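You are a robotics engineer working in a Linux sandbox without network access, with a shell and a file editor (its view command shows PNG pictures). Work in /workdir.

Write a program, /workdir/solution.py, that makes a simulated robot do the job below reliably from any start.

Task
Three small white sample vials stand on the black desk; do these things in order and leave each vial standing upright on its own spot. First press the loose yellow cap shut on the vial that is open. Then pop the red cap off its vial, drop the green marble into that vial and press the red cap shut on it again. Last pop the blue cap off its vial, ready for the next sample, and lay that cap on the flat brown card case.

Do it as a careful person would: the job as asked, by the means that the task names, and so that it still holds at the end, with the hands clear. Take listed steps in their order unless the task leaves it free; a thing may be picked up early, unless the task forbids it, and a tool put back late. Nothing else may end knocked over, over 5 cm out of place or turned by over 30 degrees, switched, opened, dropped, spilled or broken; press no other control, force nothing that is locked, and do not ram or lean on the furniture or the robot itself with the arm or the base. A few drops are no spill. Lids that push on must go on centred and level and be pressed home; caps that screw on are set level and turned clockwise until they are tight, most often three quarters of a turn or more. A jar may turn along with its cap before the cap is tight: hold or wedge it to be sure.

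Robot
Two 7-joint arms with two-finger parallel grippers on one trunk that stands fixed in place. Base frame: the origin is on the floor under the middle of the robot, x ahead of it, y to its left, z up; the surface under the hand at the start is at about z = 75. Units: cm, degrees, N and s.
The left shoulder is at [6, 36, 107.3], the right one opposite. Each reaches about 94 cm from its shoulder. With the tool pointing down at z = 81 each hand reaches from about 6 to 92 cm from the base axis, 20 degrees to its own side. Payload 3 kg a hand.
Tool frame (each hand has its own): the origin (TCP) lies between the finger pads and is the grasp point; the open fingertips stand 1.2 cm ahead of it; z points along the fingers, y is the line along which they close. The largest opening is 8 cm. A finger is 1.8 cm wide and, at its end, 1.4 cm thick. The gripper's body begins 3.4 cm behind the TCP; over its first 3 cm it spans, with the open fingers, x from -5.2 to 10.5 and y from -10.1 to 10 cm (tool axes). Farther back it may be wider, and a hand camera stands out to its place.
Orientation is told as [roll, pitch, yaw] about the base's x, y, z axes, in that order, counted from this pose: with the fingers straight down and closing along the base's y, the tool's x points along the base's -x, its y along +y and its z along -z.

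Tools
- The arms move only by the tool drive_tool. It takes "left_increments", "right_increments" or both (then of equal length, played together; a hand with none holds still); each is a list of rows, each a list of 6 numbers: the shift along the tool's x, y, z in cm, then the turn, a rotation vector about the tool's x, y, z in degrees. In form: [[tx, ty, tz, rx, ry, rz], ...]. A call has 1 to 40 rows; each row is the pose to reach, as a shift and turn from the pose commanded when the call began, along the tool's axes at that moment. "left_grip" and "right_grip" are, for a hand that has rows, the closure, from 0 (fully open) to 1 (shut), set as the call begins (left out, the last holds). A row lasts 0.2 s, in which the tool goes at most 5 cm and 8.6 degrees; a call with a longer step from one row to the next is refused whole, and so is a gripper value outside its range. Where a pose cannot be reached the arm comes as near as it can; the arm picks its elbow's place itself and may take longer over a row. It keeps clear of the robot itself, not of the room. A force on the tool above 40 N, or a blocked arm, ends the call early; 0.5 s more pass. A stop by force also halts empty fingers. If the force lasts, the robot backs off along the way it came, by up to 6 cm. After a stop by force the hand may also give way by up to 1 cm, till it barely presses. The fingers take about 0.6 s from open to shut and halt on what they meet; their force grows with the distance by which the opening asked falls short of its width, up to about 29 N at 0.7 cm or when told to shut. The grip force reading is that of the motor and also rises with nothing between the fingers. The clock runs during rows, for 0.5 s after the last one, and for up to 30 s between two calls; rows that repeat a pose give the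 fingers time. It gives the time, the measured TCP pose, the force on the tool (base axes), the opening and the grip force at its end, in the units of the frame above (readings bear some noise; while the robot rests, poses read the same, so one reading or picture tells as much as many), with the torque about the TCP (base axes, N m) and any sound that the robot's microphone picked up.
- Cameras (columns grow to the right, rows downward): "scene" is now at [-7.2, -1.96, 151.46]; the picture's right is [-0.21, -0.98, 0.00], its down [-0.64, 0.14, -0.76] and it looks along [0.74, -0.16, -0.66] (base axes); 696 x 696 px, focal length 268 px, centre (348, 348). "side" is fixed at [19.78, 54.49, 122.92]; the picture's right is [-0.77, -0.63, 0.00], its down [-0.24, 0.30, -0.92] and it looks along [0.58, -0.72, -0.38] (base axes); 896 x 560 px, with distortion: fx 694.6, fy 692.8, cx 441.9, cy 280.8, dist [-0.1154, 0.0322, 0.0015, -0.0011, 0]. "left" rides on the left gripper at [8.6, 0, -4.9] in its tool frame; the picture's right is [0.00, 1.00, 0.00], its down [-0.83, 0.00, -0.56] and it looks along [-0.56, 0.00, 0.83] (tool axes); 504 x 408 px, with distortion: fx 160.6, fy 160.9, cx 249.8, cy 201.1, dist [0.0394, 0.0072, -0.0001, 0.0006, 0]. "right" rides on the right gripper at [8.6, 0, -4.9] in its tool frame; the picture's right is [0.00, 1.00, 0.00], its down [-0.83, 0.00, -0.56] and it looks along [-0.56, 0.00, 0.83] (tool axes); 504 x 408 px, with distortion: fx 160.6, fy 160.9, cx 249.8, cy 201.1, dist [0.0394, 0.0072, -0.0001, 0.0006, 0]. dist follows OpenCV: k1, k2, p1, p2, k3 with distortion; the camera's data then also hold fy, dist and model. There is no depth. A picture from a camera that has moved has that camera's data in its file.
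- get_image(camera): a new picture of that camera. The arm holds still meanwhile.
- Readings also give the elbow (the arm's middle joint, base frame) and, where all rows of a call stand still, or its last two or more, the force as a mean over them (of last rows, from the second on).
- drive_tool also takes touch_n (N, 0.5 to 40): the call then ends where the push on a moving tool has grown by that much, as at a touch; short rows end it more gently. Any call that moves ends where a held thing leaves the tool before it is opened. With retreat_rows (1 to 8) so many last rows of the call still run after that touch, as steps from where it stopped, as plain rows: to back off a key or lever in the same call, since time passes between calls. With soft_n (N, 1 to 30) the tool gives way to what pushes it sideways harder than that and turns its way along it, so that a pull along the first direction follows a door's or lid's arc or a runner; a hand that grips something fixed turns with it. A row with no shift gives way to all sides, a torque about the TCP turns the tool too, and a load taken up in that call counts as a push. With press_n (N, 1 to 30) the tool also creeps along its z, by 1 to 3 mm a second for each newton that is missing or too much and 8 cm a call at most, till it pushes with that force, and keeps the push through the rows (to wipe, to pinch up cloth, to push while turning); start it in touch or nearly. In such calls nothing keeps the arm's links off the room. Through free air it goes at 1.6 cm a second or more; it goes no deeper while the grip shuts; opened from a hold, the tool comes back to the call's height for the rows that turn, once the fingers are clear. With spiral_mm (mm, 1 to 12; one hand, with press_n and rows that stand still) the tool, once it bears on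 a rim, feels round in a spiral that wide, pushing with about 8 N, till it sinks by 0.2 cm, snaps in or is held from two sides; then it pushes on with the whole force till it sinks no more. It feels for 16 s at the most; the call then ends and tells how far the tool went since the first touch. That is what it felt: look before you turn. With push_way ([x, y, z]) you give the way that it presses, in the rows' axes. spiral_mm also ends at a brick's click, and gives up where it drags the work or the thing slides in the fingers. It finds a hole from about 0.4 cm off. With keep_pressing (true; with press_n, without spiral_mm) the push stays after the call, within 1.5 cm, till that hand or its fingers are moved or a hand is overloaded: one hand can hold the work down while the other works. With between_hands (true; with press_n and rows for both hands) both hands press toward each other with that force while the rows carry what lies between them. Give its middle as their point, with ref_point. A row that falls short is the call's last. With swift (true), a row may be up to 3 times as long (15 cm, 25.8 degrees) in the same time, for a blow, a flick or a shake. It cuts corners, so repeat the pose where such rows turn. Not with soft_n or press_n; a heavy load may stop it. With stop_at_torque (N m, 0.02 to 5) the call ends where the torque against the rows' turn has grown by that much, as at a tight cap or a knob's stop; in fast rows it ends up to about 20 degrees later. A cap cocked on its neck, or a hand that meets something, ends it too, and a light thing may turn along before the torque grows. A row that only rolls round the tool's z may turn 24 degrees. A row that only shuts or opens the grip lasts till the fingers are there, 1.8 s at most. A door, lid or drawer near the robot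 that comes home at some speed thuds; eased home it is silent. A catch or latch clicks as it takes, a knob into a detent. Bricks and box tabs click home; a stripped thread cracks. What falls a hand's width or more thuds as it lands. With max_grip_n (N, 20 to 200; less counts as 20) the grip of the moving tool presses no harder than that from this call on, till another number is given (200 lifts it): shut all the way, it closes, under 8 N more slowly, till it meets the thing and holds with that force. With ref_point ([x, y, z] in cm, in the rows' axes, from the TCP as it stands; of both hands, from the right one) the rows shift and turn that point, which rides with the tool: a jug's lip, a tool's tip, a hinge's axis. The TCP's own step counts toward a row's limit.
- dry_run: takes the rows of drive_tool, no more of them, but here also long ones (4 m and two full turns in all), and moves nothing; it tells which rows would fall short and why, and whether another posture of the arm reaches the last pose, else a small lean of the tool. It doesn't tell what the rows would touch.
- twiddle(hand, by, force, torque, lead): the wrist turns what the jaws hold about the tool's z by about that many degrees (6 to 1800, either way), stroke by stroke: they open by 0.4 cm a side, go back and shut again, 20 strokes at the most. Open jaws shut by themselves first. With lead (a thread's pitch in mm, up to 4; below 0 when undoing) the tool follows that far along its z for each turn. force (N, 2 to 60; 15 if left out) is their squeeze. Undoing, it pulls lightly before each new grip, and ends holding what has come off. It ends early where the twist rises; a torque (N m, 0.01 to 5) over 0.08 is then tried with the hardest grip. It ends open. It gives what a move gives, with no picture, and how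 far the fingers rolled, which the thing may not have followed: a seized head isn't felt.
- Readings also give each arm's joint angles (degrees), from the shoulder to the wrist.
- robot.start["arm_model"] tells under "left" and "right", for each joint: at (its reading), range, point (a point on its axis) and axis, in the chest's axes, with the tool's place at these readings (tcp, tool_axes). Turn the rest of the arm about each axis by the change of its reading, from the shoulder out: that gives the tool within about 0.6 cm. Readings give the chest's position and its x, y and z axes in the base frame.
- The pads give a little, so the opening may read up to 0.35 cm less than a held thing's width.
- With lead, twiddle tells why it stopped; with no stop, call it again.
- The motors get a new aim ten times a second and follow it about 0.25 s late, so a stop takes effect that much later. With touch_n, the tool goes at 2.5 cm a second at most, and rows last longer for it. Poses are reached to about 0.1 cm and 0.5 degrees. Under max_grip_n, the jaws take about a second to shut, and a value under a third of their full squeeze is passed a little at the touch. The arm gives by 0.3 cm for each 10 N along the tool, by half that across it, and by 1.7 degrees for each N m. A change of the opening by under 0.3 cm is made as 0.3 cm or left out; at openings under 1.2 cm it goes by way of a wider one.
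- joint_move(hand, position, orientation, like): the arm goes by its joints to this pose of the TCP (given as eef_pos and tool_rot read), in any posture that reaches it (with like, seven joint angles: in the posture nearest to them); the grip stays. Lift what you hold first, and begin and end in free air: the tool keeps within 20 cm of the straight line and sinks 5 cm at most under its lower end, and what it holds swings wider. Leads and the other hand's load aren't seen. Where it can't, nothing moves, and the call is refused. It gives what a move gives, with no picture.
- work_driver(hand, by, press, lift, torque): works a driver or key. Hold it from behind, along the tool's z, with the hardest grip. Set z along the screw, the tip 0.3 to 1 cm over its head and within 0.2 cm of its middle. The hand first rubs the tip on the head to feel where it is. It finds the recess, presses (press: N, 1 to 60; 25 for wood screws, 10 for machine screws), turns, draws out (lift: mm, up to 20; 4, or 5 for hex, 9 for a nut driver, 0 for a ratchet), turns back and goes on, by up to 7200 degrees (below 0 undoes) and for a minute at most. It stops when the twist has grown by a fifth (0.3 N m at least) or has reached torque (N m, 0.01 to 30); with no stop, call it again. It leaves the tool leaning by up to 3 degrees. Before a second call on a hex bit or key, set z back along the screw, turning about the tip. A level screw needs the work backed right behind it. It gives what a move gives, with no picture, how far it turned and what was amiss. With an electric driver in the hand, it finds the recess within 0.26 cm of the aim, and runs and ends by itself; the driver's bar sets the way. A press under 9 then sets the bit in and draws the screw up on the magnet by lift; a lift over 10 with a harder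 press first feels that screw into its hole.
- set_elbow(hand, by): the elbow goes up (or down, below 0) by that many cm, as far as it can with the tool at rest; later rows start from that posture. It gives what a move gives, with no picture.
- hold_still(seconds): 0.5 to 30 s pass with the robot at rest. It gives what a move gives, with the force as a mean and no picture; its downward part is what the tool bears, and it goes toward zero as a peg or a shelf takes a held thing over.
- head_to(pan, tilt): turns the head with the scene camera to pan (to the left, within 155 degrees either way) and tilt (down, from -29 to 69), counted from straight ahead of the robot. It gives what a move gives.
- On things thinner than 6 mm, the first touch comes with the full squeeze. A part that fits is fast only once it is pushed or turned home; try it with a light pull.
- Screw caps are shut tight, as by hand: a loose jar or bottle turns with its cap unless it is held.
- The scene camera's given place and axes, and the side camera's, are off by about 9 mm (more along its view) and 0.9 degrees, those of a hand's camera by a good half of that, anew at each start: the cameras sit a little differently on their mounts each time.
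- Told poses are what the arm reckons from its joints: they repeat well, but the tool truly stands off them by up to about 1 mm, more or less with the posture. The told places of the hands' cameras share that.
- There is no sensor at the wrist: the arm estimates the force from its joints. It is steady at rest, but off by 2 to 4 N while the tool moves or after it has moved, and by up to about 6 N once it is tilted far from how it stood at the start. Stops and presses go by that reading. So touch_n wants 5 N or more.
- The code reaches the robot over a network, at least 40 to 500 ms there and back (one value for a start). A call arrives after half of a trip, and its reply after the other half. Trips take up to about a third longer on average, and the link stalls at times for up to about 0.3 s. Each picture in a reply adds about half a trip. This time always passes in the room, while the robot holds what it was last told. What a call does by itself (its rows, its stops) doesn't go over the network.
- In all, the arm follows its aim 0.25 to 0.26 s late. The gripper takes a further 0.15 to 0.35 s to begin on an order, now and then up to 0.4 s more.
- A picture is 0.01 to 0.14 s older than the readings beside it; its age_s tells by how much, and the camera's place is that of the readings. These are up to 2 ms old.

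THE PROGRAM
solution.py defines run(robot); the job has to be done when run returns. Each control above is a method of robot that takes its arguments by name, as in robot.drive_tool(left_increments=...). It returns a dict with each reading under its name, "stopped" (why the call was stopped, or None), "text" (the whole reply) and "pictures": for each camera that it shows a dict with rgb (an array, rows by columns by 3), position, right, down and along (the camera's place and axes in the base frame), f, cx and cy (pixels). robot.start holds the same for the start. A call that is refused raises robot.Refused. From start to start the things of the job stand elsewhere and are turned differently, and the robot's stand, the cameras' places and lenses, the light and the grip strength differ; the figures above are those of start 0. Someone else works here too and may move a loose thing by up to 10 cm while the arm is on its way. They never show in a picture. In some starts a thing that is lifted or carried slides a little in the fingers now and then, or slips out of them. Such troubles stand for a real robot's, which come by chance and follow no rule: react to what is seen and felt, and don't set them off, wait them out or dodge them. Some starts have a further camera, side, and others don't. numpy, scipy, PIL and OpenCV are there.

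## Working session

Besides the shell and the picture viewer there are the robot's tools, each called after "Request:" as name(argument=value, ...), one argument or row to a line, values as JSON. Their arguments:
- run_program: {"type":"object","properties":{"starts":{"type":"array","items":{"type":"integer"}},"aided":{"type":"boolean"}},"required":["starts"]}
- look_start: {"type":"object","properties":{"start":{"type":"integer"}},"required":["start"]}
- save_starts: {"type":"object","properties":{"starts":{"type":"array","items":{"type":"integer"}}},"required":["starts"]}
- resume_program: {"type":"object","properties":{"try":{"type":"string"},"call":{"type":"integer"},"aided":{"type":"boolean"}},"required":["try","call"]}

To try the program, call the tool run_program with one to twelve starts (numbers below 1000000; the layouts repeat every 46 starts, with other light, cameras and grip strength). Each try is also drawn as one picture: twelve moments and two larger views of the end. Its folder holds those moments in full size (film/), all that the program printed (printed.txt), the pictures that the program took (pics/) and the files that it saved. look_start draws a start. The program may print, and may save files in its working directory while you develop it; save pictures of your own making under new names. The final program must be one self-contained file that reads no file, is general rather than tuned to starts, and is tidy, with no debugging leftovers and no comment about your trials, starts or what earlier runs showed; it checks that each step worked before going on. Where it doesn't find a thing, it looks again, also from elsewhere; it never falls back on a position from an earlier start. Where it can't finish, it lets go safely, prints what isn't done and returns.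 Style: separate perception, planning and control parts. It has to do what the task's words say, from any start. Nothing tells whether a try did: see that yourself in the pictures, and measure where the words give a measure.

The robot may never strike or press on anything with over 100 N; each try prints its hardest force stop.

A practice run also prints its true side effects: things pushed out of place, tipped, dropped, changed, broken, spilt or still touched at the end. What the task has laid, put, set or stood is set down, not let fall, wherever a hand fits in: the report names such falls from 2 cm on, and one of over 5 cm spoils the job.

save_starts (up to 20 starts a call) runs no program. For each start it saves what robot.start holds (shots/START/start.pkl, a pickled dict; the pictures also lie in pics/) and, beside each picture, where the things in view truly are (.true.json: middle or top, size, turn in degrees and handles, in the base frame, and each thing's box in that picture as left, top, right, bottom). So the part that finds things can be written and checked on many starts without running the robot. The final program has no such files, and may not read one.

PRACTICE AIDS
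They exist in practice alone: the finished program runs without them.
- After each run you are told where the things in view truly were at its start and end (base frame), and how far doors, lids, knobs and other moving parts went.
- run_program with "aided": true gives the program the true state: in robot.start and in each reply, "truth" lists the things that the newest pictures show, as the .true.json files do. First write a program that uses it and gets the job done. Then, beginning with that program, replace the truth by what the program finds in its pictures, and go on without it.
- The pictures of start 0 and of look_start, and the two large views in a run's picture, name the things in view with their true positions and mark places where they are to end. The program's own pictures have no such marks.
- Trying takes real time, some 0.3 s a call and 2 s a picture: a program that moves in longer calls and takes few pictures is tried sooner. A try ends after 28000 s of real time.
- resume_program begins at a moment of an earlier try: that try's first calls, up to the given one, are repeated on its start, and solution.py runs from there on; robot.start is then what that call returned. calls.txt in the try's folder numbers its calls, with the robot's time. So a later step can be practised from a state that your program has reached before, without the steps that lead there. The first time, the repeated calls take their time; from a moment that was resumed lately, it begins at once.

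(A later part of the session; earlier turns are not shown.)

```bash
cd /workdir && ls && wc -l src/* && cat build.sh
```

```text
__pycache__
base.py
build.sh
crop.py
dat.py
devx.py
e1.py
e10.py
e2.py
e3.py
e4.py
e5.py
e6.py
e7.py
e8.py
e9.py
geo.py
lk.py
mock.py
mocks.sh
ov.py
pics
pv.py
replay.py
runs
sheet.py
shots
sol_stub.py
solution.py
src
src_bak1
srch.py
srch2.py
start0
t13.py
t_body.py
t_far.py
tab.py
v
   42 src/p0_head.py
  210 src/p1_body.py
  160 src/p2_percept.py
   69 src/p2_scene.py
   47 src/p2_stub.py
  254 src/p2_vision.py
  372 src/p3_plan.py
  127 src/p4_control.py
  321 src/p5_task.py
   68 src/trace.py
 1670 total
#!/bin/bash
# build.sh [stub|dev|final] [out]
cd /workdir/src; out=../${2:-solution.py}
case $1 in
 stub) cat p0_head.py p1_body.py p2_scene.py p2_stub.py p3_plan.py p4_control.py p5_task.py trace.py > $out;;
 dev) cat p0_head.py p1_body.py p2_vision.py p2_scene.py p2_percept.py p3_plan.py p4_control.py p5_task.py trace.py > $out;;
 final) cat p0_head.py p1_body.py p2_vision.py p2_scene.py p2_percept.py p3_plan.py p4_control.py p5_task.py > $out;;
esac
```

```bash
cd /workdir && cat src/p0_head.py src/p1_body.py
```

```text
"""Sample vials: shut the yellow cap, put the marble under the red one, lay the blue one on the card case.

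The file has five parts: the robot's body (kinematics and shape), perception, planning, control
and the job itself. Units are cm, degrees and N; places are in the base frame unless said otherwise.
"""
import itertools
from collections import namedtuple

import cv2
import numpy as np
from scipy.ndimage import label, map_coordinates
from scipy.optimize import least_squares
from scipy.spatial import ConvexHull
from scipy.spatial.distance import cdist
from scipy.spatial.transform import Rotation
from scipy.special import softmax

HANDS = ("left", "right")
COLOURS = ("yellow", "red", "blue")
UP = np.array([0.0, 0.0, 1.0])
LEVEL = np.array([1.0, 1.0, 0.0])

Shape = namedtuple("Shape", "radius height")
SHAPES = {"vial": Shape(1.2, 4.0), "cap": Shape(1.3, 0.9), "marble": Shape(0.8, 1.6)}
CARD_SIZE = np.array([6.5, 9.0, 1.2])
DESK_HEIGHT = 75.0
WORKING_REACH = 65.0    # how far ahead of the robot the search for the things begins


class Setback(Exception):
    """A step did not go as planned; it may work when tried afresh."""


def combinations(*values):
    """One array for each list of values; together they run through all combinations."""
    return [grid.ravel() for grid in np.meshgrid(*values, indexing="ij")]


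def shape_of(name):
    return SHAPES[name.split()[-1]]


# ======================================================================================
# The robot's body
# ======================================================================================

Pose = namedtuple("Pose", "position rotation")
Box = namedtuple("Box", "centre half axes")

TOOL_DOWN = np.diag([-1.0, 1.0, -1.0])
FULL_OPENING = 8.0
CAMERA_SEAT = np.array([8.6, 0.0, -4.9])    # in the tool frame
CAMERA_AXES = np.array([[0.0, -0.826, -0.563], [1.0, 0.0, 0.0], [0.0, -0.563, 0.826]])
SIGHT_LINE = np.array([-0.42, 0.0, 0.91])   # a direction in the tool frame that the camera sees well
CORNERS = np.array(list(itertools.product((-1, 1), repeat=3)))


def other(hand):
    return HANDS[1 - HANDS.index(hand)]


def turn(vector):
    """Rotation matrix of a rotation vector in degrees."""
    return Rotation.from_rotvec(vector, degrees=True).as_matrix()


def heading(azimuth):
    """Level unit vector(s) at an azimuth."""
    angle = np.radians(azimuth)
    return np.stack([np.cos(angle), np.sin(angle), np.zeros_like(angle)], axis=-1)


def attitude(facing, lean):
    """Tool rotation(s) with the camera toward an azimuth. A positive lean brings the camera on top."""
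    ahead, angle = heading(facing), np.radians(lean)[..., None]
    x, z = ahead * np.cos(angle) + UP * np.sin(angle), ahead * np.sin(angle) - UP * np.cos(angle)
    return np.stack([x, np.cross(z, x), z], axis=-1)


def ahead_of(rotation):
    """The level direction that the hand faces."""
    return np.cross(UP, rotation[..., 1])


def azimuth_of(vector):
    return np.degrees(np.arctan2(vector[..., 1], vector[..., 0]))


def lean_of(rotation):
    return np.degrees(np.arcsin(rotation[..., 2, 0]))


def shifted(pose, shift):
    return Pose(pose.position + shift, pose.rotation)


def between(start, end, step, twist):
    """Poses on the straight way from start (left out) to end, at most step cm and twist degrees apart."""
    shift = end.position - start.position
    spin = Rotation.from_matrix(start.rotation.T @ end.rotation).as_rotvec(degrees=True)
    count = int(np.ceil(max(np.linalg.norm(shift) / step, np.linalg.norm(spin) / twist, 1)))
    return [Pose(start.position + part * shift, start.rotation @ turn(part * spin))
            for part in np.arange(1, count + 1) / count]


def box(centre, half, pitch=0.0):
    return Box(np.array(centre, float), np.array(half, float), turn([0, pitch, 0]))


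PALM = [
    box((0, 0, -4.3), (1.85, 10.1, 0.9)),
    box((0, 0, -6.1), (2.2, 10.1, 0.9)),
    box((0, 0, -8.0), (2.6, 10.1, 1.0)),
    box((0, 0, -10.1), (3.1, 10.1, 1.1)),
    box((-4.0, 0, -6.7), (1.2, 2.2, 1.9)),        # housing on the back of the hand
    box((9.5, 0, -7.2), (1.3, 1.4, 1.35), -34),   # camera
    box((5.4, 0, -8.7), (3.3, 0.6, 0.6), -22),    # camera stalk
    box((0, 0, -14.0), (4.4, 4.4, 3.0)),          # last link of the arm
    box((0, 0, -13.2), (3.0, 9.5, 2.2)),
]


def shanks(opening):
    return [box((0, side * (opening / 2 + 1.55), -2.1), (1.05, 1.05, 1.3)) for side in (-1, 1)]


def pads(opening):
    return [box((0, side * (opening / 2 + 0.7), 0.25), (0.88, 0.7, 0.9)) for side in (-1, 1)]


def hand_boxes(opening):
    """The shape of a hand in its tool frame."""
    return PALM + shanks(opening) + pads(opening)


def tip_drop(lean):
    """How far the fingertips' lowest point lies under the TCP when the hand leans."""
    angle = np.radians(np.abs(lean))
    return 1.2 * np.cos(angle) + 0.9 * np.sin(angle) - 0.08 * np.sin(2 * angle)


def box_corners(boxes):
    return np.vstack([(CORNERS * part.half) @ part.axes.T + part.centre for part in boxes])


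def box_edges(boxes, spacing=1.0):
    """Points along the edges of the boxes."""
    points = []
    for part in boxes:
        ticks = [np.linspace(-half, half, int(2 * half / spacing) + 2) for half in part.half]
        grid = np.stack(np.meshgrid(*ticks), axis=-1).reshape(-1, 3)
        on_edge = np.isclose(np.abs(grid), part.half).sum(axis=1) >= 2
        points.append(grid[on_edge] @ part.axes.T + part.centre)
    return np.vstack(points)


def box_distance(boxes, points):
    """Signed distance of each point from the nearest box."""
    nearest = np.inf
    for part in boxes:
        outside = np.abs((points - part.centre) @ part.axes) - part.half
        distance = np.linalg.norm(np.maximum(outside, 0), axis=-1) + np.minimum(outside.max(axis=-1), 0)
        nearest = np.minimum(nearest, distance)
    return nearest


class Arm:
    """Kinematics of one arm. All methods take a batch of postures or poses."""

    LINK_RADII = np.array([5.2, 5.3, 3.5, 4.5, 6.2, 6.2, 6.5, 4.8, 4.6, 4.8])
    REACHING = np.array([0.0, 30.0, 0.0, 90.0, 0.0, 60.0, 0.0])
    LEVER = 20.0

    def __init__(self, start, hand):
        model, chest = start["arm_model"][hand], np.array(start["chest position"])
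        self.zero = np.array(model["at"])
        self.low, self.high = np.array(model["range"]).T
        self.points = np.array(model["point"]) + chest
        self.axes = np.array(model["axis"])
        self.axes /= np.linalg.norm(self.axes, axis=1, keepdims=True)
        self.tool = Pose(np.array(model["tcp"]) + chest,
                         Rotation.from_matrix(np.array(model["tool_axes"]).T).as_matrix())
        self.shoulder = self.points[0]
        self.span = np.linalg.norm(np.diff(self.points[[0, 3, 4]], axis=0), axis=1).sum()
        self.inward = -np.sign(self.shoulder[1])

    def forward(self, joints):
        """The tool's poses, and a point and the direction of every joint axis."""
        rotation = np.tile(np.eye(3), (len(joints), 1, 1))
        offset = np.zeros((len(joints), 3))
        points, axes = [], []
        for point, axis, angle in zip(self.points, self.axes, np.radians(joints - self.zero).T):
            points.append(rotation @ point + offset)
            axes.append(rotation @ axis)
            skew = np.cross(np.eye(3), axis)
            rotation = rotation @ (np.eye(3) + np.multiply.outer(np.sin(angle), skew)
                                   + np.multiply.outer(1 - np.cos(angle), skew @ skew))
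            offset = points[-1] - rotation @ point
        tool = Pose(rotation @ self.tool.position + offset, rotation @ self.tool.rotation)
        return tool, np.stack(points, axis=1), np.stack(axes, axis=1)

    def pose(self, joints):
        """The tool's pose for a single posture."""
        tool = self.forward(joints[None])[0]
        return Pose(tool.position[0], tool.rotation[0])

    def refine(self, poses, joints, steps, free_roll=False):
        """Inverse kinematics from the given postures, with the elbow kept up: joints and what they miss by."""
        low, high = self.low + 3, self.high - 3
        if free_roll:
            low[6], high[6] = -np.inf, np.inf
        for step in range(steps + 1):
            tool, points, axes = self.forward(joints)
            twist = Rotation.from_matrix(poses.rotation @ tool.rotation.transpose(0, 2, 1)).as_rotvec()
            error = np.hstack([poses.position - tool.position, self.LEVER * twist])
            miss = np.linalg.norm(error, axis=1)
            if step == steps:
                return joints, miss
            effect = np.concatenate([np.cross(axes, tool.position[:, None] - points), self.LEVER * axes], axis=2)
            drift = np.zeros_like(joints)
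            if step < steps / 2:
                drift[:, 2] = -0.3 * np.radians(joints[:, 2])
            system = effect.transpose(0, 2, 1) @ effect + (0.1 + 2 * miss)[:, None, None] * np.eye(6)
            wanted = error - np.einsum("nji,nj->ni", effect, drift)
            change = np.degrees(drift + (effect @ np.linalg.solve(system, wanted[..., None]))[..., 0])
            change *= 20 / np.maximum(20, np.abs(change).max(axis=1, keepdims=True))
            joints = np.clip(joints + change, low, high)

    def solve(self, poses):
        """Natural postures for the poses, and what they miss by."""
        joints = np.tile(self.REACHING, (len(poses.position), 1))
        joints = self.refine(poses, joints, 24, free_roll=True)[0]
        middle = (self.low[6] + self.high[6]) / 2
        joints[:, 6] = (joints[:, 6] - middle + 180) % 360 - 180 + middle
        return self.refine(poses, joints, 24)

    def links(self, joints):
        """Centres of the balls (LINK_RADII) that cover the forearm and the wrist."""
        tool, points, axes = self.forward(joints)
        elbow, wrist, fingers = points[:, 3], points[:, 4], tool.rotation[:, :, 2]
        forearm = axes[:, 4] * np.sign(np.sum(axes[:, 4] * (wrist - elbow), axis=1, keepdims=True))
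        side = axes[:, 5] * self.inward
        knuckle = tool.position + fingers * np.sum((wrist - tool.position) * fingers, axis=1, keepdims=True)
        return np.stack([wrist, wrist + 8 * side, wrist - 9 * forearm + 9 * side, wrist - 16 * forearm + 5 * side,
                         wrist - 22 * forearm, wrist - 30 * forearm, elbow,
                         knuckle, knuckle - 4 * fingers, (wrist + knuckle) / 2], axis=1)

    def slack(self, joints):
        """What is left of the arm's stretch (cm) and of its joints' ranges (degrees)."""
        wrist = self.forward(joints)[1][:, 4]
        return (self.span - np.linalg.norm(wrist - self.shoulder, axis=1),
                np.minimum(joints - self.low, self.high - joints).min(axis=1))
```

```bash
cd /workdir && cat src/p3_plan.py
```

```text
# ======================================================================================
# Planning
# ======================================================================================

Stance = namedtuple("Stance", "hand pose joints")

FINGER_ROOM = 2.0     # by how much the open fingers are wider than what they take
TIP_GAP = 0.12        # between the fingertips and what a thing stands on
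HOVER = 6.5           # height over a grip from which the hand comes down
LIFT = 2.5            # height over its seat at which a load is carried off and brought in
PEEK = 3.5            # how far a load stands back from its goal so that the camera sees both
BACK_OFF = 5.0        # distance from which the hand that holds a vial slides in


def opening_for(name):
    return 2 * shape_of(name).radius + FINGER_ROOM


def level_lean(lean, axis):
    """The lean at which a thing lies level that was gripped at this lean, lying flat or (with an axis) on its edge."""
    return lean if axis is None else lean - 90 * np.sign(lean - 10)


def same_axis(first, second):
    """Whether two findings of a thing both have it flat, or both on its edge and turned alike."""
    return first is second or None not in (first, second) and abs((first - second + 90) % 180 - 90) < 15


def pinch(foot, facing, lean, outreach=0.0):
    """Poses that take a thing with the lowest part of the pads, just over the point that it stands on."""
    angle = np.radians(np.abs(lean))
    reach = 0.7 * np.sign(lean) * np.maximum(1.2 * np.sin(angle) - 0.9 * np.cos(angle), 0) + outreach
    rise = tip_drop(lean) + TIP_GAP
    return Pose(foot - heading(facing) * reach[:, None] + UP * rise[:, None], attitude(facing, lean))


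def resting_pose(load, foot, rotation):
    """The tool pose(s) at which the load, or else the fingers, just touch down with the load over the foot point."""
    shape, lean, offset = shape_of(load.name), lean_of(rotation), rotation @ load.centre
    tilt = np.radians(np.abs(lean - load.lean)) * (load.name != "marble")
    rise = np.maximum(shape.height / 2 * np.cos(tilt) + shape.radius * np.sin(tilt) - offset[..., 2], tip_drop(lean))
    return Pose(foot - offset * LEVEL + np.multiply.outer(rise, UP), rotation)


def delivery_detours(rotation):
    """Shifts from where a load touches down: to right above it, and to where it stands back from there."""
    return [UP * LIFT, UP * LIFT - PEEK * ahead_of(rotation)]


def balls(centres, radius, comfort):
    """Obstacles as rows of centre, radius and the gap that is comfortable."""
    return np.column_stack([centres, np.broadcast_to(radius, len(centres)), np.full(len(centres), comfort)])


def cylinder_balls(centre, shape):
    core = min(shape.radius, shape.height / 2)
    axis = centre + np.outer(np.linspace(-1, 1, 4) * (shape.height / 2 - core), UP)
    rim = centre + UP * (shape.height / 2 - 0.2) + heading(np.arange(0, 360, 45)) * (shape.radius - 0.2)
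    return np.vstack([balls(axis, core, 2.0), balls(rim, 0.3, 2.0)])


def card_points(centre, yaw, inset, spacing):
    """A grid of points over the card case, at the height of the given centre."""
    ticks = [np.linspace(-half, half, 2 * int(np.ceil(half / spacing)) + 1) for half in CARD_SIZE[:2] / 2 - inset]
    across, lengthwise = combinations(*ticks)
    return centre + np.outer(across, heading(yaw)) + np.outer(lengthwise, heading(yaw + 90))


def outside(hull, points):
    """How far the points lie outside a hull on the floor plan."""
    return (points[..., :2] @ hull.equations[:, :2].T + hull.equations[:, 2]).max(axis=-1)


def unease(gap, comfort):
    """Cost of passing something at a gap: nothing from the comfortable gap on, endless at a touch."""
    return np.where(gap > 0.2, 2 * np.maximum(comfort / np.maximum(gap, 0.2) - 1, 0) ** 2, np.inf)


def tilt_cost(tilt):
    return np.where(np.abs(tilt) < 32, (tilt / 16) ** 2, np.inf)


class Planner:
    """Chooses hands, attitudes and routes that keep clear of the desk, the things and the other arm."""

    SWINGS = np.concatenate([np.arange(-12.0, 13.0, 3.0), np.arange(18.0, 343.0, 12.0)])
    GRIP_LEANS = np.array([-24.0, -12.0, 0.0, 12.0, 24.0, 33.0, 40.0, 46.0, 51.0])
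    HOLD_LEANS = np.array([52.0, 58.0])
    PULL_LEANS = np.array([58.0, 64.0, 70.0])
    HOLD_OFFSET = (0.6, 2.7)    # the TCP stands this far behind a held vial's axis and over the desk
    CRUISE_HEIGHTS = (2.5, 4.5, 6.5, 8.0, 10.0, 13.0)
    TURNING_COST = 0.025        # for each degree that a joint turns while the hand carries something
    PALM_CORNERS = box_corners(PALM)

    def __init__(self, arms, scene, postures):
        self.arms, self.scene, self.postures = arms, scene, postures
        self.shunned = []    # tool poses at which something went wrong

    # ---- what is in the way ----

    def obstacles(self, *ignored):
        """The things on the desk but the ignored ones."""
        parts = [balls(self.scene.tall, self.scene.TALL_RADIUS, 3.5)]
        for name, centre in self.scene.places.items():
            if name == "card":
                parts.append(balls(card_points(centre - 0.4 * UP, self.scene.yaws[name], 0.6, 1.0), 1.0, 1.0))
            elif name not in ignored:
                parts.append(cylinder_balls(centre, shape_of(name)))
        return np.vstack(parts)

    def arm_balls(self, hand):
        arm, joints = self.arms[hand], self.postures[hand]
        pose = arm.pose(joints)
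        shell = box_edges(hand_boxes(4.0), 2.5) @ pose.rotation.T + pose.position
        return np.vstack([balls(shell, 0.5, 2.0), balls(arm.links(joints[None])[0], arm.LINK_RADII, 2.0)])

    def outline(self, hand, joints):
        """Points that span the floor plan of the palm, then of the wrist, then of the rest of the arm."""
        arm = self.arms[hand]
        poses = arm.forward(joints)[0]
        rims = arm.links(joints)[:, :, None] + arm.LINK_RADII[:, None, None] * heading(np.arange(0, 360, 45))
        return (self.PALM_CORNERS @ poses.rotation.transpose(0, 2, 1) + poses.position[:, None],
                rims[:, :2].reshape(len(joints), -1, 3), rims[:, 2:].reshape(len(joints), -1, 3))

    def known_ground(self, *more):
        """The floor plan between the shoulders and the things that were seen; furniture may stand beyond it."""
        shoulders = [arm.shoulder for arm in self.arms.values()]
        return ConvexHull(np.vstack([shoulders, self.scene.ground(), self.scene.tall, *more])[:, :2])

    def risk(self, hand, joints, poses, boxes, obstacles, caution=1.0):
        """Cost of each posture from its nearness to the obstacles and to the desk."""
        arm = self.arms[hand]
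        links = arm.links(joints)
        centres, radii, comfort = obstacles[:, :3], obstacles[:, 3], obstacles[:, 4] * caution
        gaps = np.min([cdist(links[:, k], centres) - radius for k, radius in enumerate(arm.LINK_RADII)], axis=0)
        near = np.nonzero(cdist(poses.position, centres) < 20 + radii + comfort)
        local = np.einsum("nji,nj->ni", poses.rotation[near[0]], centres[near[1]] - poses.position[near[0]])
        gaps[near] = np.minimum(gaps[near], box_distance(boxes, local))
        palm_height = (poses.rotation[:, 2] @ self.PALM_CORNERS.T).min(axis=1) + poses.position[:, 2]
        wrist_height = (links[..., 2] - arm.LINK_RADII).min(axis=1)
        return (unease(gaps - radii, comfort).max(axis=1, initial=0)
                + unease(palm_height - self.scene.floor, 0.9 * caution)
                + unease(wrist_height - self.scene.floor, 1.2 * caution))

    def rate(self, hand, poses, detours, boxes, obstacles):
        """Cost and posture for each pose; the worst of the pose and its shifts by the detours counts."""
        arm, ground = self.arms[hand], self.known_ground()
        joints, miss = arm.solve(poses)
        costs = np.where(miss < 0.3, 0.0, np.inf)
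        for detour in [0.0] + detours:
            usable = np.isfinite(costs)
            if not usable.any():
                break
            moved = Pose((poses.position + detour)[usable], poses.rotation[usable])
            posture, miss = arm.refine(moved, joints[usable], 8)
            stretch, play = arm.slack(posture)
            strain = np.where(miss < 0.1, 6 * np.exp(-stretch / 0.6) + 4 * np.exp(-play / 6), np.inf)
            exposure = sum(0.4 * np.maximum(outside(ground, part).max(axis=1) - 4, 0)
                           for part in self.outline(hand, posture)[:2])
            costs[usable] = np.maximum(costs[usable],
                                       strain + exposure + self.risk(hand, posture, moved, boxes, obstacles))
        for pose in self.shunned:
            near = np.linalg.norm((poses.position - pose.position) * LEVEL, axis=1) < BACK_OFF + 1
            costs += 3 * (near & (np.sum(poses.rotation * pose.rotation, axis=(1, 2)) > 2.85))
        return costs, joints

    def bearing(self, hand, point):
        """The azimuth of a point from the hand's shoulder."""
        return azimuth_of(point - self.arms[hand].shoulder)

    @staticmethod
    def stance(hand, poses, joints, index):
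        return Stance(hand, Pose(poses.position[index], poses.rotation[index]), joints[index])

    @staticmethod
    def cheapest(options, purpose):
        """The plan of the cheapest of the options, which are (cost, plan)."""
        cost, plan = min(options, key=lambda option: option[0])
        if not np.isfinite(cost):
            raise Setback(f"no way to {purpose}")
        return plan

    # ---- grips ----

    def rate_delivery(self, hand, poses, name):
        """Cost and posture for each pose at which the named thing touches down."""
        return self.rate(hand, poses, delivery_detours(poses.rotation), PALM + shanks(opening_for(name)),
                         self.obstacles(name))

    def pick(self, name, goals, level):
        """The grip on a thing from which the same hand can bring it, level or not, to one of the goals."""
        foot, axis = self.scene.places[name] - UP * self.scene.rise(name), self.scene.yaws.get(name)
        outreaches = [0.0, 0.3] if name == "marble" else [0.0]
        put_swing, put_lean, put_outreach = combinations(self.SWINGS, self.GRIP_LEANS, outreaches)
        options = []
        for hand in HANDS:
            facings = self.bearing(hand, foot) + self.SWINGS if axis is None else [axis, axis + 180]
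            facing, lean, outreach = combinations(facings, self.GRIP_LEANS, outreaches)
            grips = pinch(foot, facing, lean, outreach)
            costs, joints = self.rate(hand, grips, [UP * HOVER], hand_boxes(opening_for(name)), self.obstacles(name))
            tilt = level_lean(lean, axis)[:, None] - put_lean
            tilting = np.where(tilt == 0, 0, np.inf) if level else tilt_cost(tilt)
            onward = np.inf
            for goal in goals:
                puts = pinch(goal, self.bearing(hand, goal) + put_swing, put_lean, put_outreach)
                put_costs, put_joints = self.rate_delivery(hand, puts, name)
                turning = self.TURNING_COST * cdist(joints, put_joints, "chebyshev")
                onward = np.minimum(onward, (put_costs + tilting + turning).min(axis=1))
            costs += onward + ((lean - 38) / 35) ** 2 + 3 * outreach
            options.append((costs.min(), self.stance(hand, grips, joints, costs.argmin())))
        return self.cheapest(options, f"take the {name} to its place")

    def put(self, hand, load, goals, penalties, level=False):
        """The stance that brings a load down, level or not, on one of the goals (foot points), and that goal."""
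        leans = [load.lean] + [lean for lean in self.GRIP_LEANS if 3 < abs(lean - load.lean) < 32 and not level]
        index, swing, lean = combinations(np.arange(len(goals)), self.SWINGS, leans)
        poses = resting_pose(load, goals[index], attitude(self.bearing(hand, goals[index]) + swing, lean))
        costs, joints = self.rate_delivery(hand, poses, load.name)
        turning = self.TURNING_COST * np.abs(joints - self.postures[hand]).max(axis=1)
        costs += penalties[index] + tilt_cost(lean - load.lean) + turning
        best = costs.argmin()
        return self.cheapest([(costs[best], (self.stance(hand, poses, joints, best), goals[index[best]]))],
                             f"put the {load.name} down")

    def pop(self, colour):
        """Stances of the hand that holds a vial and of the one that pulls its cap, facing each other."""
        vial, cap = f"{colour} vial", f"{colour} cap"
        mouth, obstacles = self.scene.top(vial), self.obstacles(vial, cap)
        hold_facing, hold_lean = combinations(np.arange(-180.0, 180.0, 5.0), self.HOLD_LEANS)
        pull_facing, pull_lean = combinations(np.arange(-180.0, 180.0, 5.0), self.PULL_LEANS)
        back, height = self.HOLD_OFFSET
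        holds = Pose(mouth - back * heading(hold_facing) + (height - SHAPES["vial"].height) * UP,
                     attitude(hold_facing, hold_lean))
        pulls = pinch(mouth, pull_facing, pull_lean)
        skew = np.abs((pull_facing - hold_facing[:, None]) % 360 - 180)
        crowding, gaps = np.full(skew.shape, np.inf), {}
        for i, j in zip(*np.nonzero(skew <= 40)):
            key = (hold_lean[i], pull_lean[j], skew[i, j])
            if key not in gaps:
                gaps[key] = self.hand_gap(Pose(holds.position[i], holds.rotation[i]),
                                          Pose(pulls.position[j], pulls.rotation[j]))
            crowding[i, j] = unease(gaps[key], 2.0)
        retreat, boxes, options = -BACK_OFF * heading(hold_facing), hand_boxes(opening_for(cap)), []
        for holder, puller in (HANDS, HANDS[::-1]):
            hold_costs, hold_joints = self.rate(holder, holds, [retreat / 2, retreat, retreat + UP * HOVER],
                                                boxes, obstacles)
            pull_costs, pull_joints = self.rate(puller, pulls, [UP * HOVER], boxes, obstacles)
            costs = hold_costs[:, None] + pull_costs + crowding
            i, j = np.unravel_index(costs.argmin(), costs.shape)
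            options.append((costs[i, j], (self.stance(holder, holds, hold_joints, i),
                                          self.stance(puller, pulls, pull_joints, j))))
        return self.cheapest(options, f"get both hands to the {vial}")

    @staticmethod
    def hand_gap(hold, pull):
        """The least gap between the two hands, pads left out, before and after a cap has come off."""
        boxes = PALM + shanks(opening_for("cap"))
        shell = box_edges(boxes)
        return min(box_distance(boxes, (shell @ a.rotation.T + a.position - b.position) @ b.rotation).min()
                   for raised in (pull, shifted(pull, UP * 1.5)) for a, b in ((hold, raised), (raised, hold)))

    # ---- places to put a thing ----

    def free_spots(self, near):
        """Foot points on the desk among the things, clear of all of them, and what speaks against each."""
        others, things = self.obstacles(), ConvexHull(self.scene.ground()[:, :2])
        east, north = combinations(*[np.arange(-16.0, 16.1, 2.0)] * 2)
        spots = np.column_stack([near[0] + east, near[1] + north, np.full(len(east), self.scene.desk)])
        room = (cdist(spots[:, :2], others[:, :2]) - others[:, 3]).min(axis=1)
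        penalties = unease(room - 2.0, 2.5) + unease(1.0 - outside(things, spots), 1.5) + np.hypot(east, north) / 6
        keep = np.argsort(penalties)[:16]
        return spots[keep], penalties[keep]

    def card_spots(self):
        """Foot points on the card case at which a cap lies wholly on it, and what speaks against each."""
        top = self.scene.places["card"] + UP * CARD_SIZE[2] / 2
        spots = card_points(top, self.scene.yaws["card"], SHAPES["cap"].radius + 0.4, 1.6)
        return spots, np.linalg.norm(spots - top, axis=1) ** 2 / 3

    # ---- free motion ----

    def nearby(self, stance, shift):
        """The stance shifted, in the same kind of posture."""
        pose = shifted(stance.pose, shift)
        joints = self.arms[stance.hand].refine(Pose(pose.position[None], pose.rotation[None]), stance.joints[None], 12)
        return Stance(stance.hand, pose, joints[0][0])

    def parking(self, hand):
        """A stance high up before the shoulder, out of the way of the work."""
        arm = self.arms[hand]
        position = arm.shoulder + [38.0, 5.0 * arm.inward, 2.0]
        joints = arm.solve(Pose(position[None], TOOL_DOWN[None]))[0][0]
        joints[6] = np.clip(self.postures[hand][6], arm.low[6] + 10, arm.high[6] - 10)
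        return Stance(hand, arm.pose(joints), joints)

    def viewpoint(self, hand, target, swing, lean, height):
        """A stance from which the hand's camera sees the target. It faces about swing degrees off the arm's line."""
        offsets, backs = combinations(np.arange(-45.0, 46.0, 15.0), np.arange(0.0, 21.0, 4.0))
        bearing = self.bearing(hand, target)
        rotations = attitude(bearing + swing + offsets, np.full(len(offsets), lean))
        sight = rotations @ SIGHT_LINE
        eyes = target + sight * (height / sight[:, 2:]) - np.outer(backs, heading(bearing))
        poses = Pose(eyes - rotations @ CAMERA_SEAT, rotations)
        costs, joints = self.rate(hand, poses, [], hand_boxes(FULL_OPENING), self.obstacles())
        costs += (offsets / 30) ** 2 + (backs / 8) ** 2
        return self.cheapest([(costs.min(), self.stance(hand, poses, joints, costs.argmin()))], "look at the desk")

    def surroundings(self, hand, opening):
        """The shape of a hand with its load, and all that it must keep off on its way."""
        load = self.scene.loads[hand]
        boxes = hand_boxes(opening) + ([box(load.centre, [0.8 * shape_of(load.name).radius] * 3)] if load else [])
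        return boxes, np.vstack([self.obstacles(), self.arm_balls(other(hand))])

    def ferry(self, start, goal, opening):
        """Closely spaced stances that carry the load straight to a stance, as low as is safe; None if there are none."""
        hand, arm, load = goal.hand, self.arms[goal.hand], self.scene.loads[goal.hand]
        here, poses = self.postures[hand], (start, goal.pose)
        first, last = (pose.position + pose.rotation @ load.centre for pose in poses)
        leans = [lean_of(pose.rotation) for pose in poses]
        swept = arm.forward(np.linspace(here, goal.joints, 30))[0].rotation
        swept[[0, -1]] = start.rotation, goal.pose.rotation
        facings = np.unwrap(azimuth_of(ahead_of(swept)), period=360)[[0, -1]]
        crossing = max(np.linalg.norm((last - first) * LEVEL) / 0.8, np.ptp(facings) / 2.5, np.ptp(leans) / 2.5, 1)
        boxes, obstacles = self.surroundings(hand, opening)
        options = []
        for height in self.CRUISE_HEIGHTS:
            cruise = self.scene.desk + height + shape_of(load.name).height / 2
            knots = np.cumsum([0, abs(cruise - first[2]) + 0.01, crossing, abs(cruise - last[2]) + 0.01])
            steps = np.linspace(0, knots[-1], int(knots[-1]) + 2)[1:]
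            part = np.interp(steps, knots, [0, 0, 1, 1])
            centres = first + np.outer(part, last - first)
            centres[:, 2] = np.interp(steps, knots, [first[2], cruise, cruise, last[2]])
            rotations = attitude(np.interp(part, [0, 1], facings), np.interp(part, [0, 1], leans))
            path = Pose(centres - rotations @ load.centre, rotations)
            joints, miss = arm.refine(path, here + np.outer(part, goal.joints - here), 16)
            smooth = miss.max() < 0.1 and np.abs(np.diff(np.vstack([here, joints]), axis=0)).max() < 12
            cost = np.sum(self.risk(hand, joints, path, boxes, obstacles) + 0.1 * (centres[:, 2] - self.scene.desk))
            if smooth and np.isfinite(cost):
                options.append((cost, [self.stance(hand, path, joints, index) for index in range(len(steps))]))
        return self.cheapest(options, "carry it") if options else None

    def route(self, goal, opening):
        """Postures to pass on the way to a stance, with the joints turning evenly from one to the next.

        The arm keeps off the obstacles, and within the floor plan that its two end postures span.
        """
        hand, arm, here = goal.hand, self.arms[goal.hand], self.postures[goal.hand]
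        boxes, obstacles = self.surroundings(hand, opening)
        ground = self.known_ground(*np.concatenate(self.outline(hand, np.array([here, goal.joints])), axis=1))

        def leg_cost(start, end):
            count = int(np.ceil(np.abs(end - start).max() / 3))
            if count == 0:
                return 0.0
            joints = start + np.outer(np.arange(0.5, count) / count, end - start)
            beyond = np.maximum(outside(ground, np.concatenate(self.outline(hand, joints), axis=1)).max(axis=1), 0)
            risk = self.risk(hand, joints, arm.forward(joints)[0], boxes, obstacles, caution=1.6)
            return np.sum(0.3 + risk + 2 * beyond ** 2)

        def lifts(stance):
            homeward = -heading(self.bearing(hand, stance.pose.position))
            raised = [self.nearby(stance, UP * up + homeward * back).joints
                      for up, back in ((4, 0), (4, 7), (10, 4), (18, 8), (20, 18), (28, 12))]
            return [(joints, leg_cost(stance.joints, joints)) for joints in [stance.joints] + raised]

        pairs = itertools.product(lifts(Stance(hand, arm.pose(here), here)), lifts(goal))
        return self.cheapest([(first + leg_cost(leave, arrive) + last, [leave, arrive, goal.joints])
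                              for (leave, first), (arrive, last) in pairs], f"move the {hand} hand")
```

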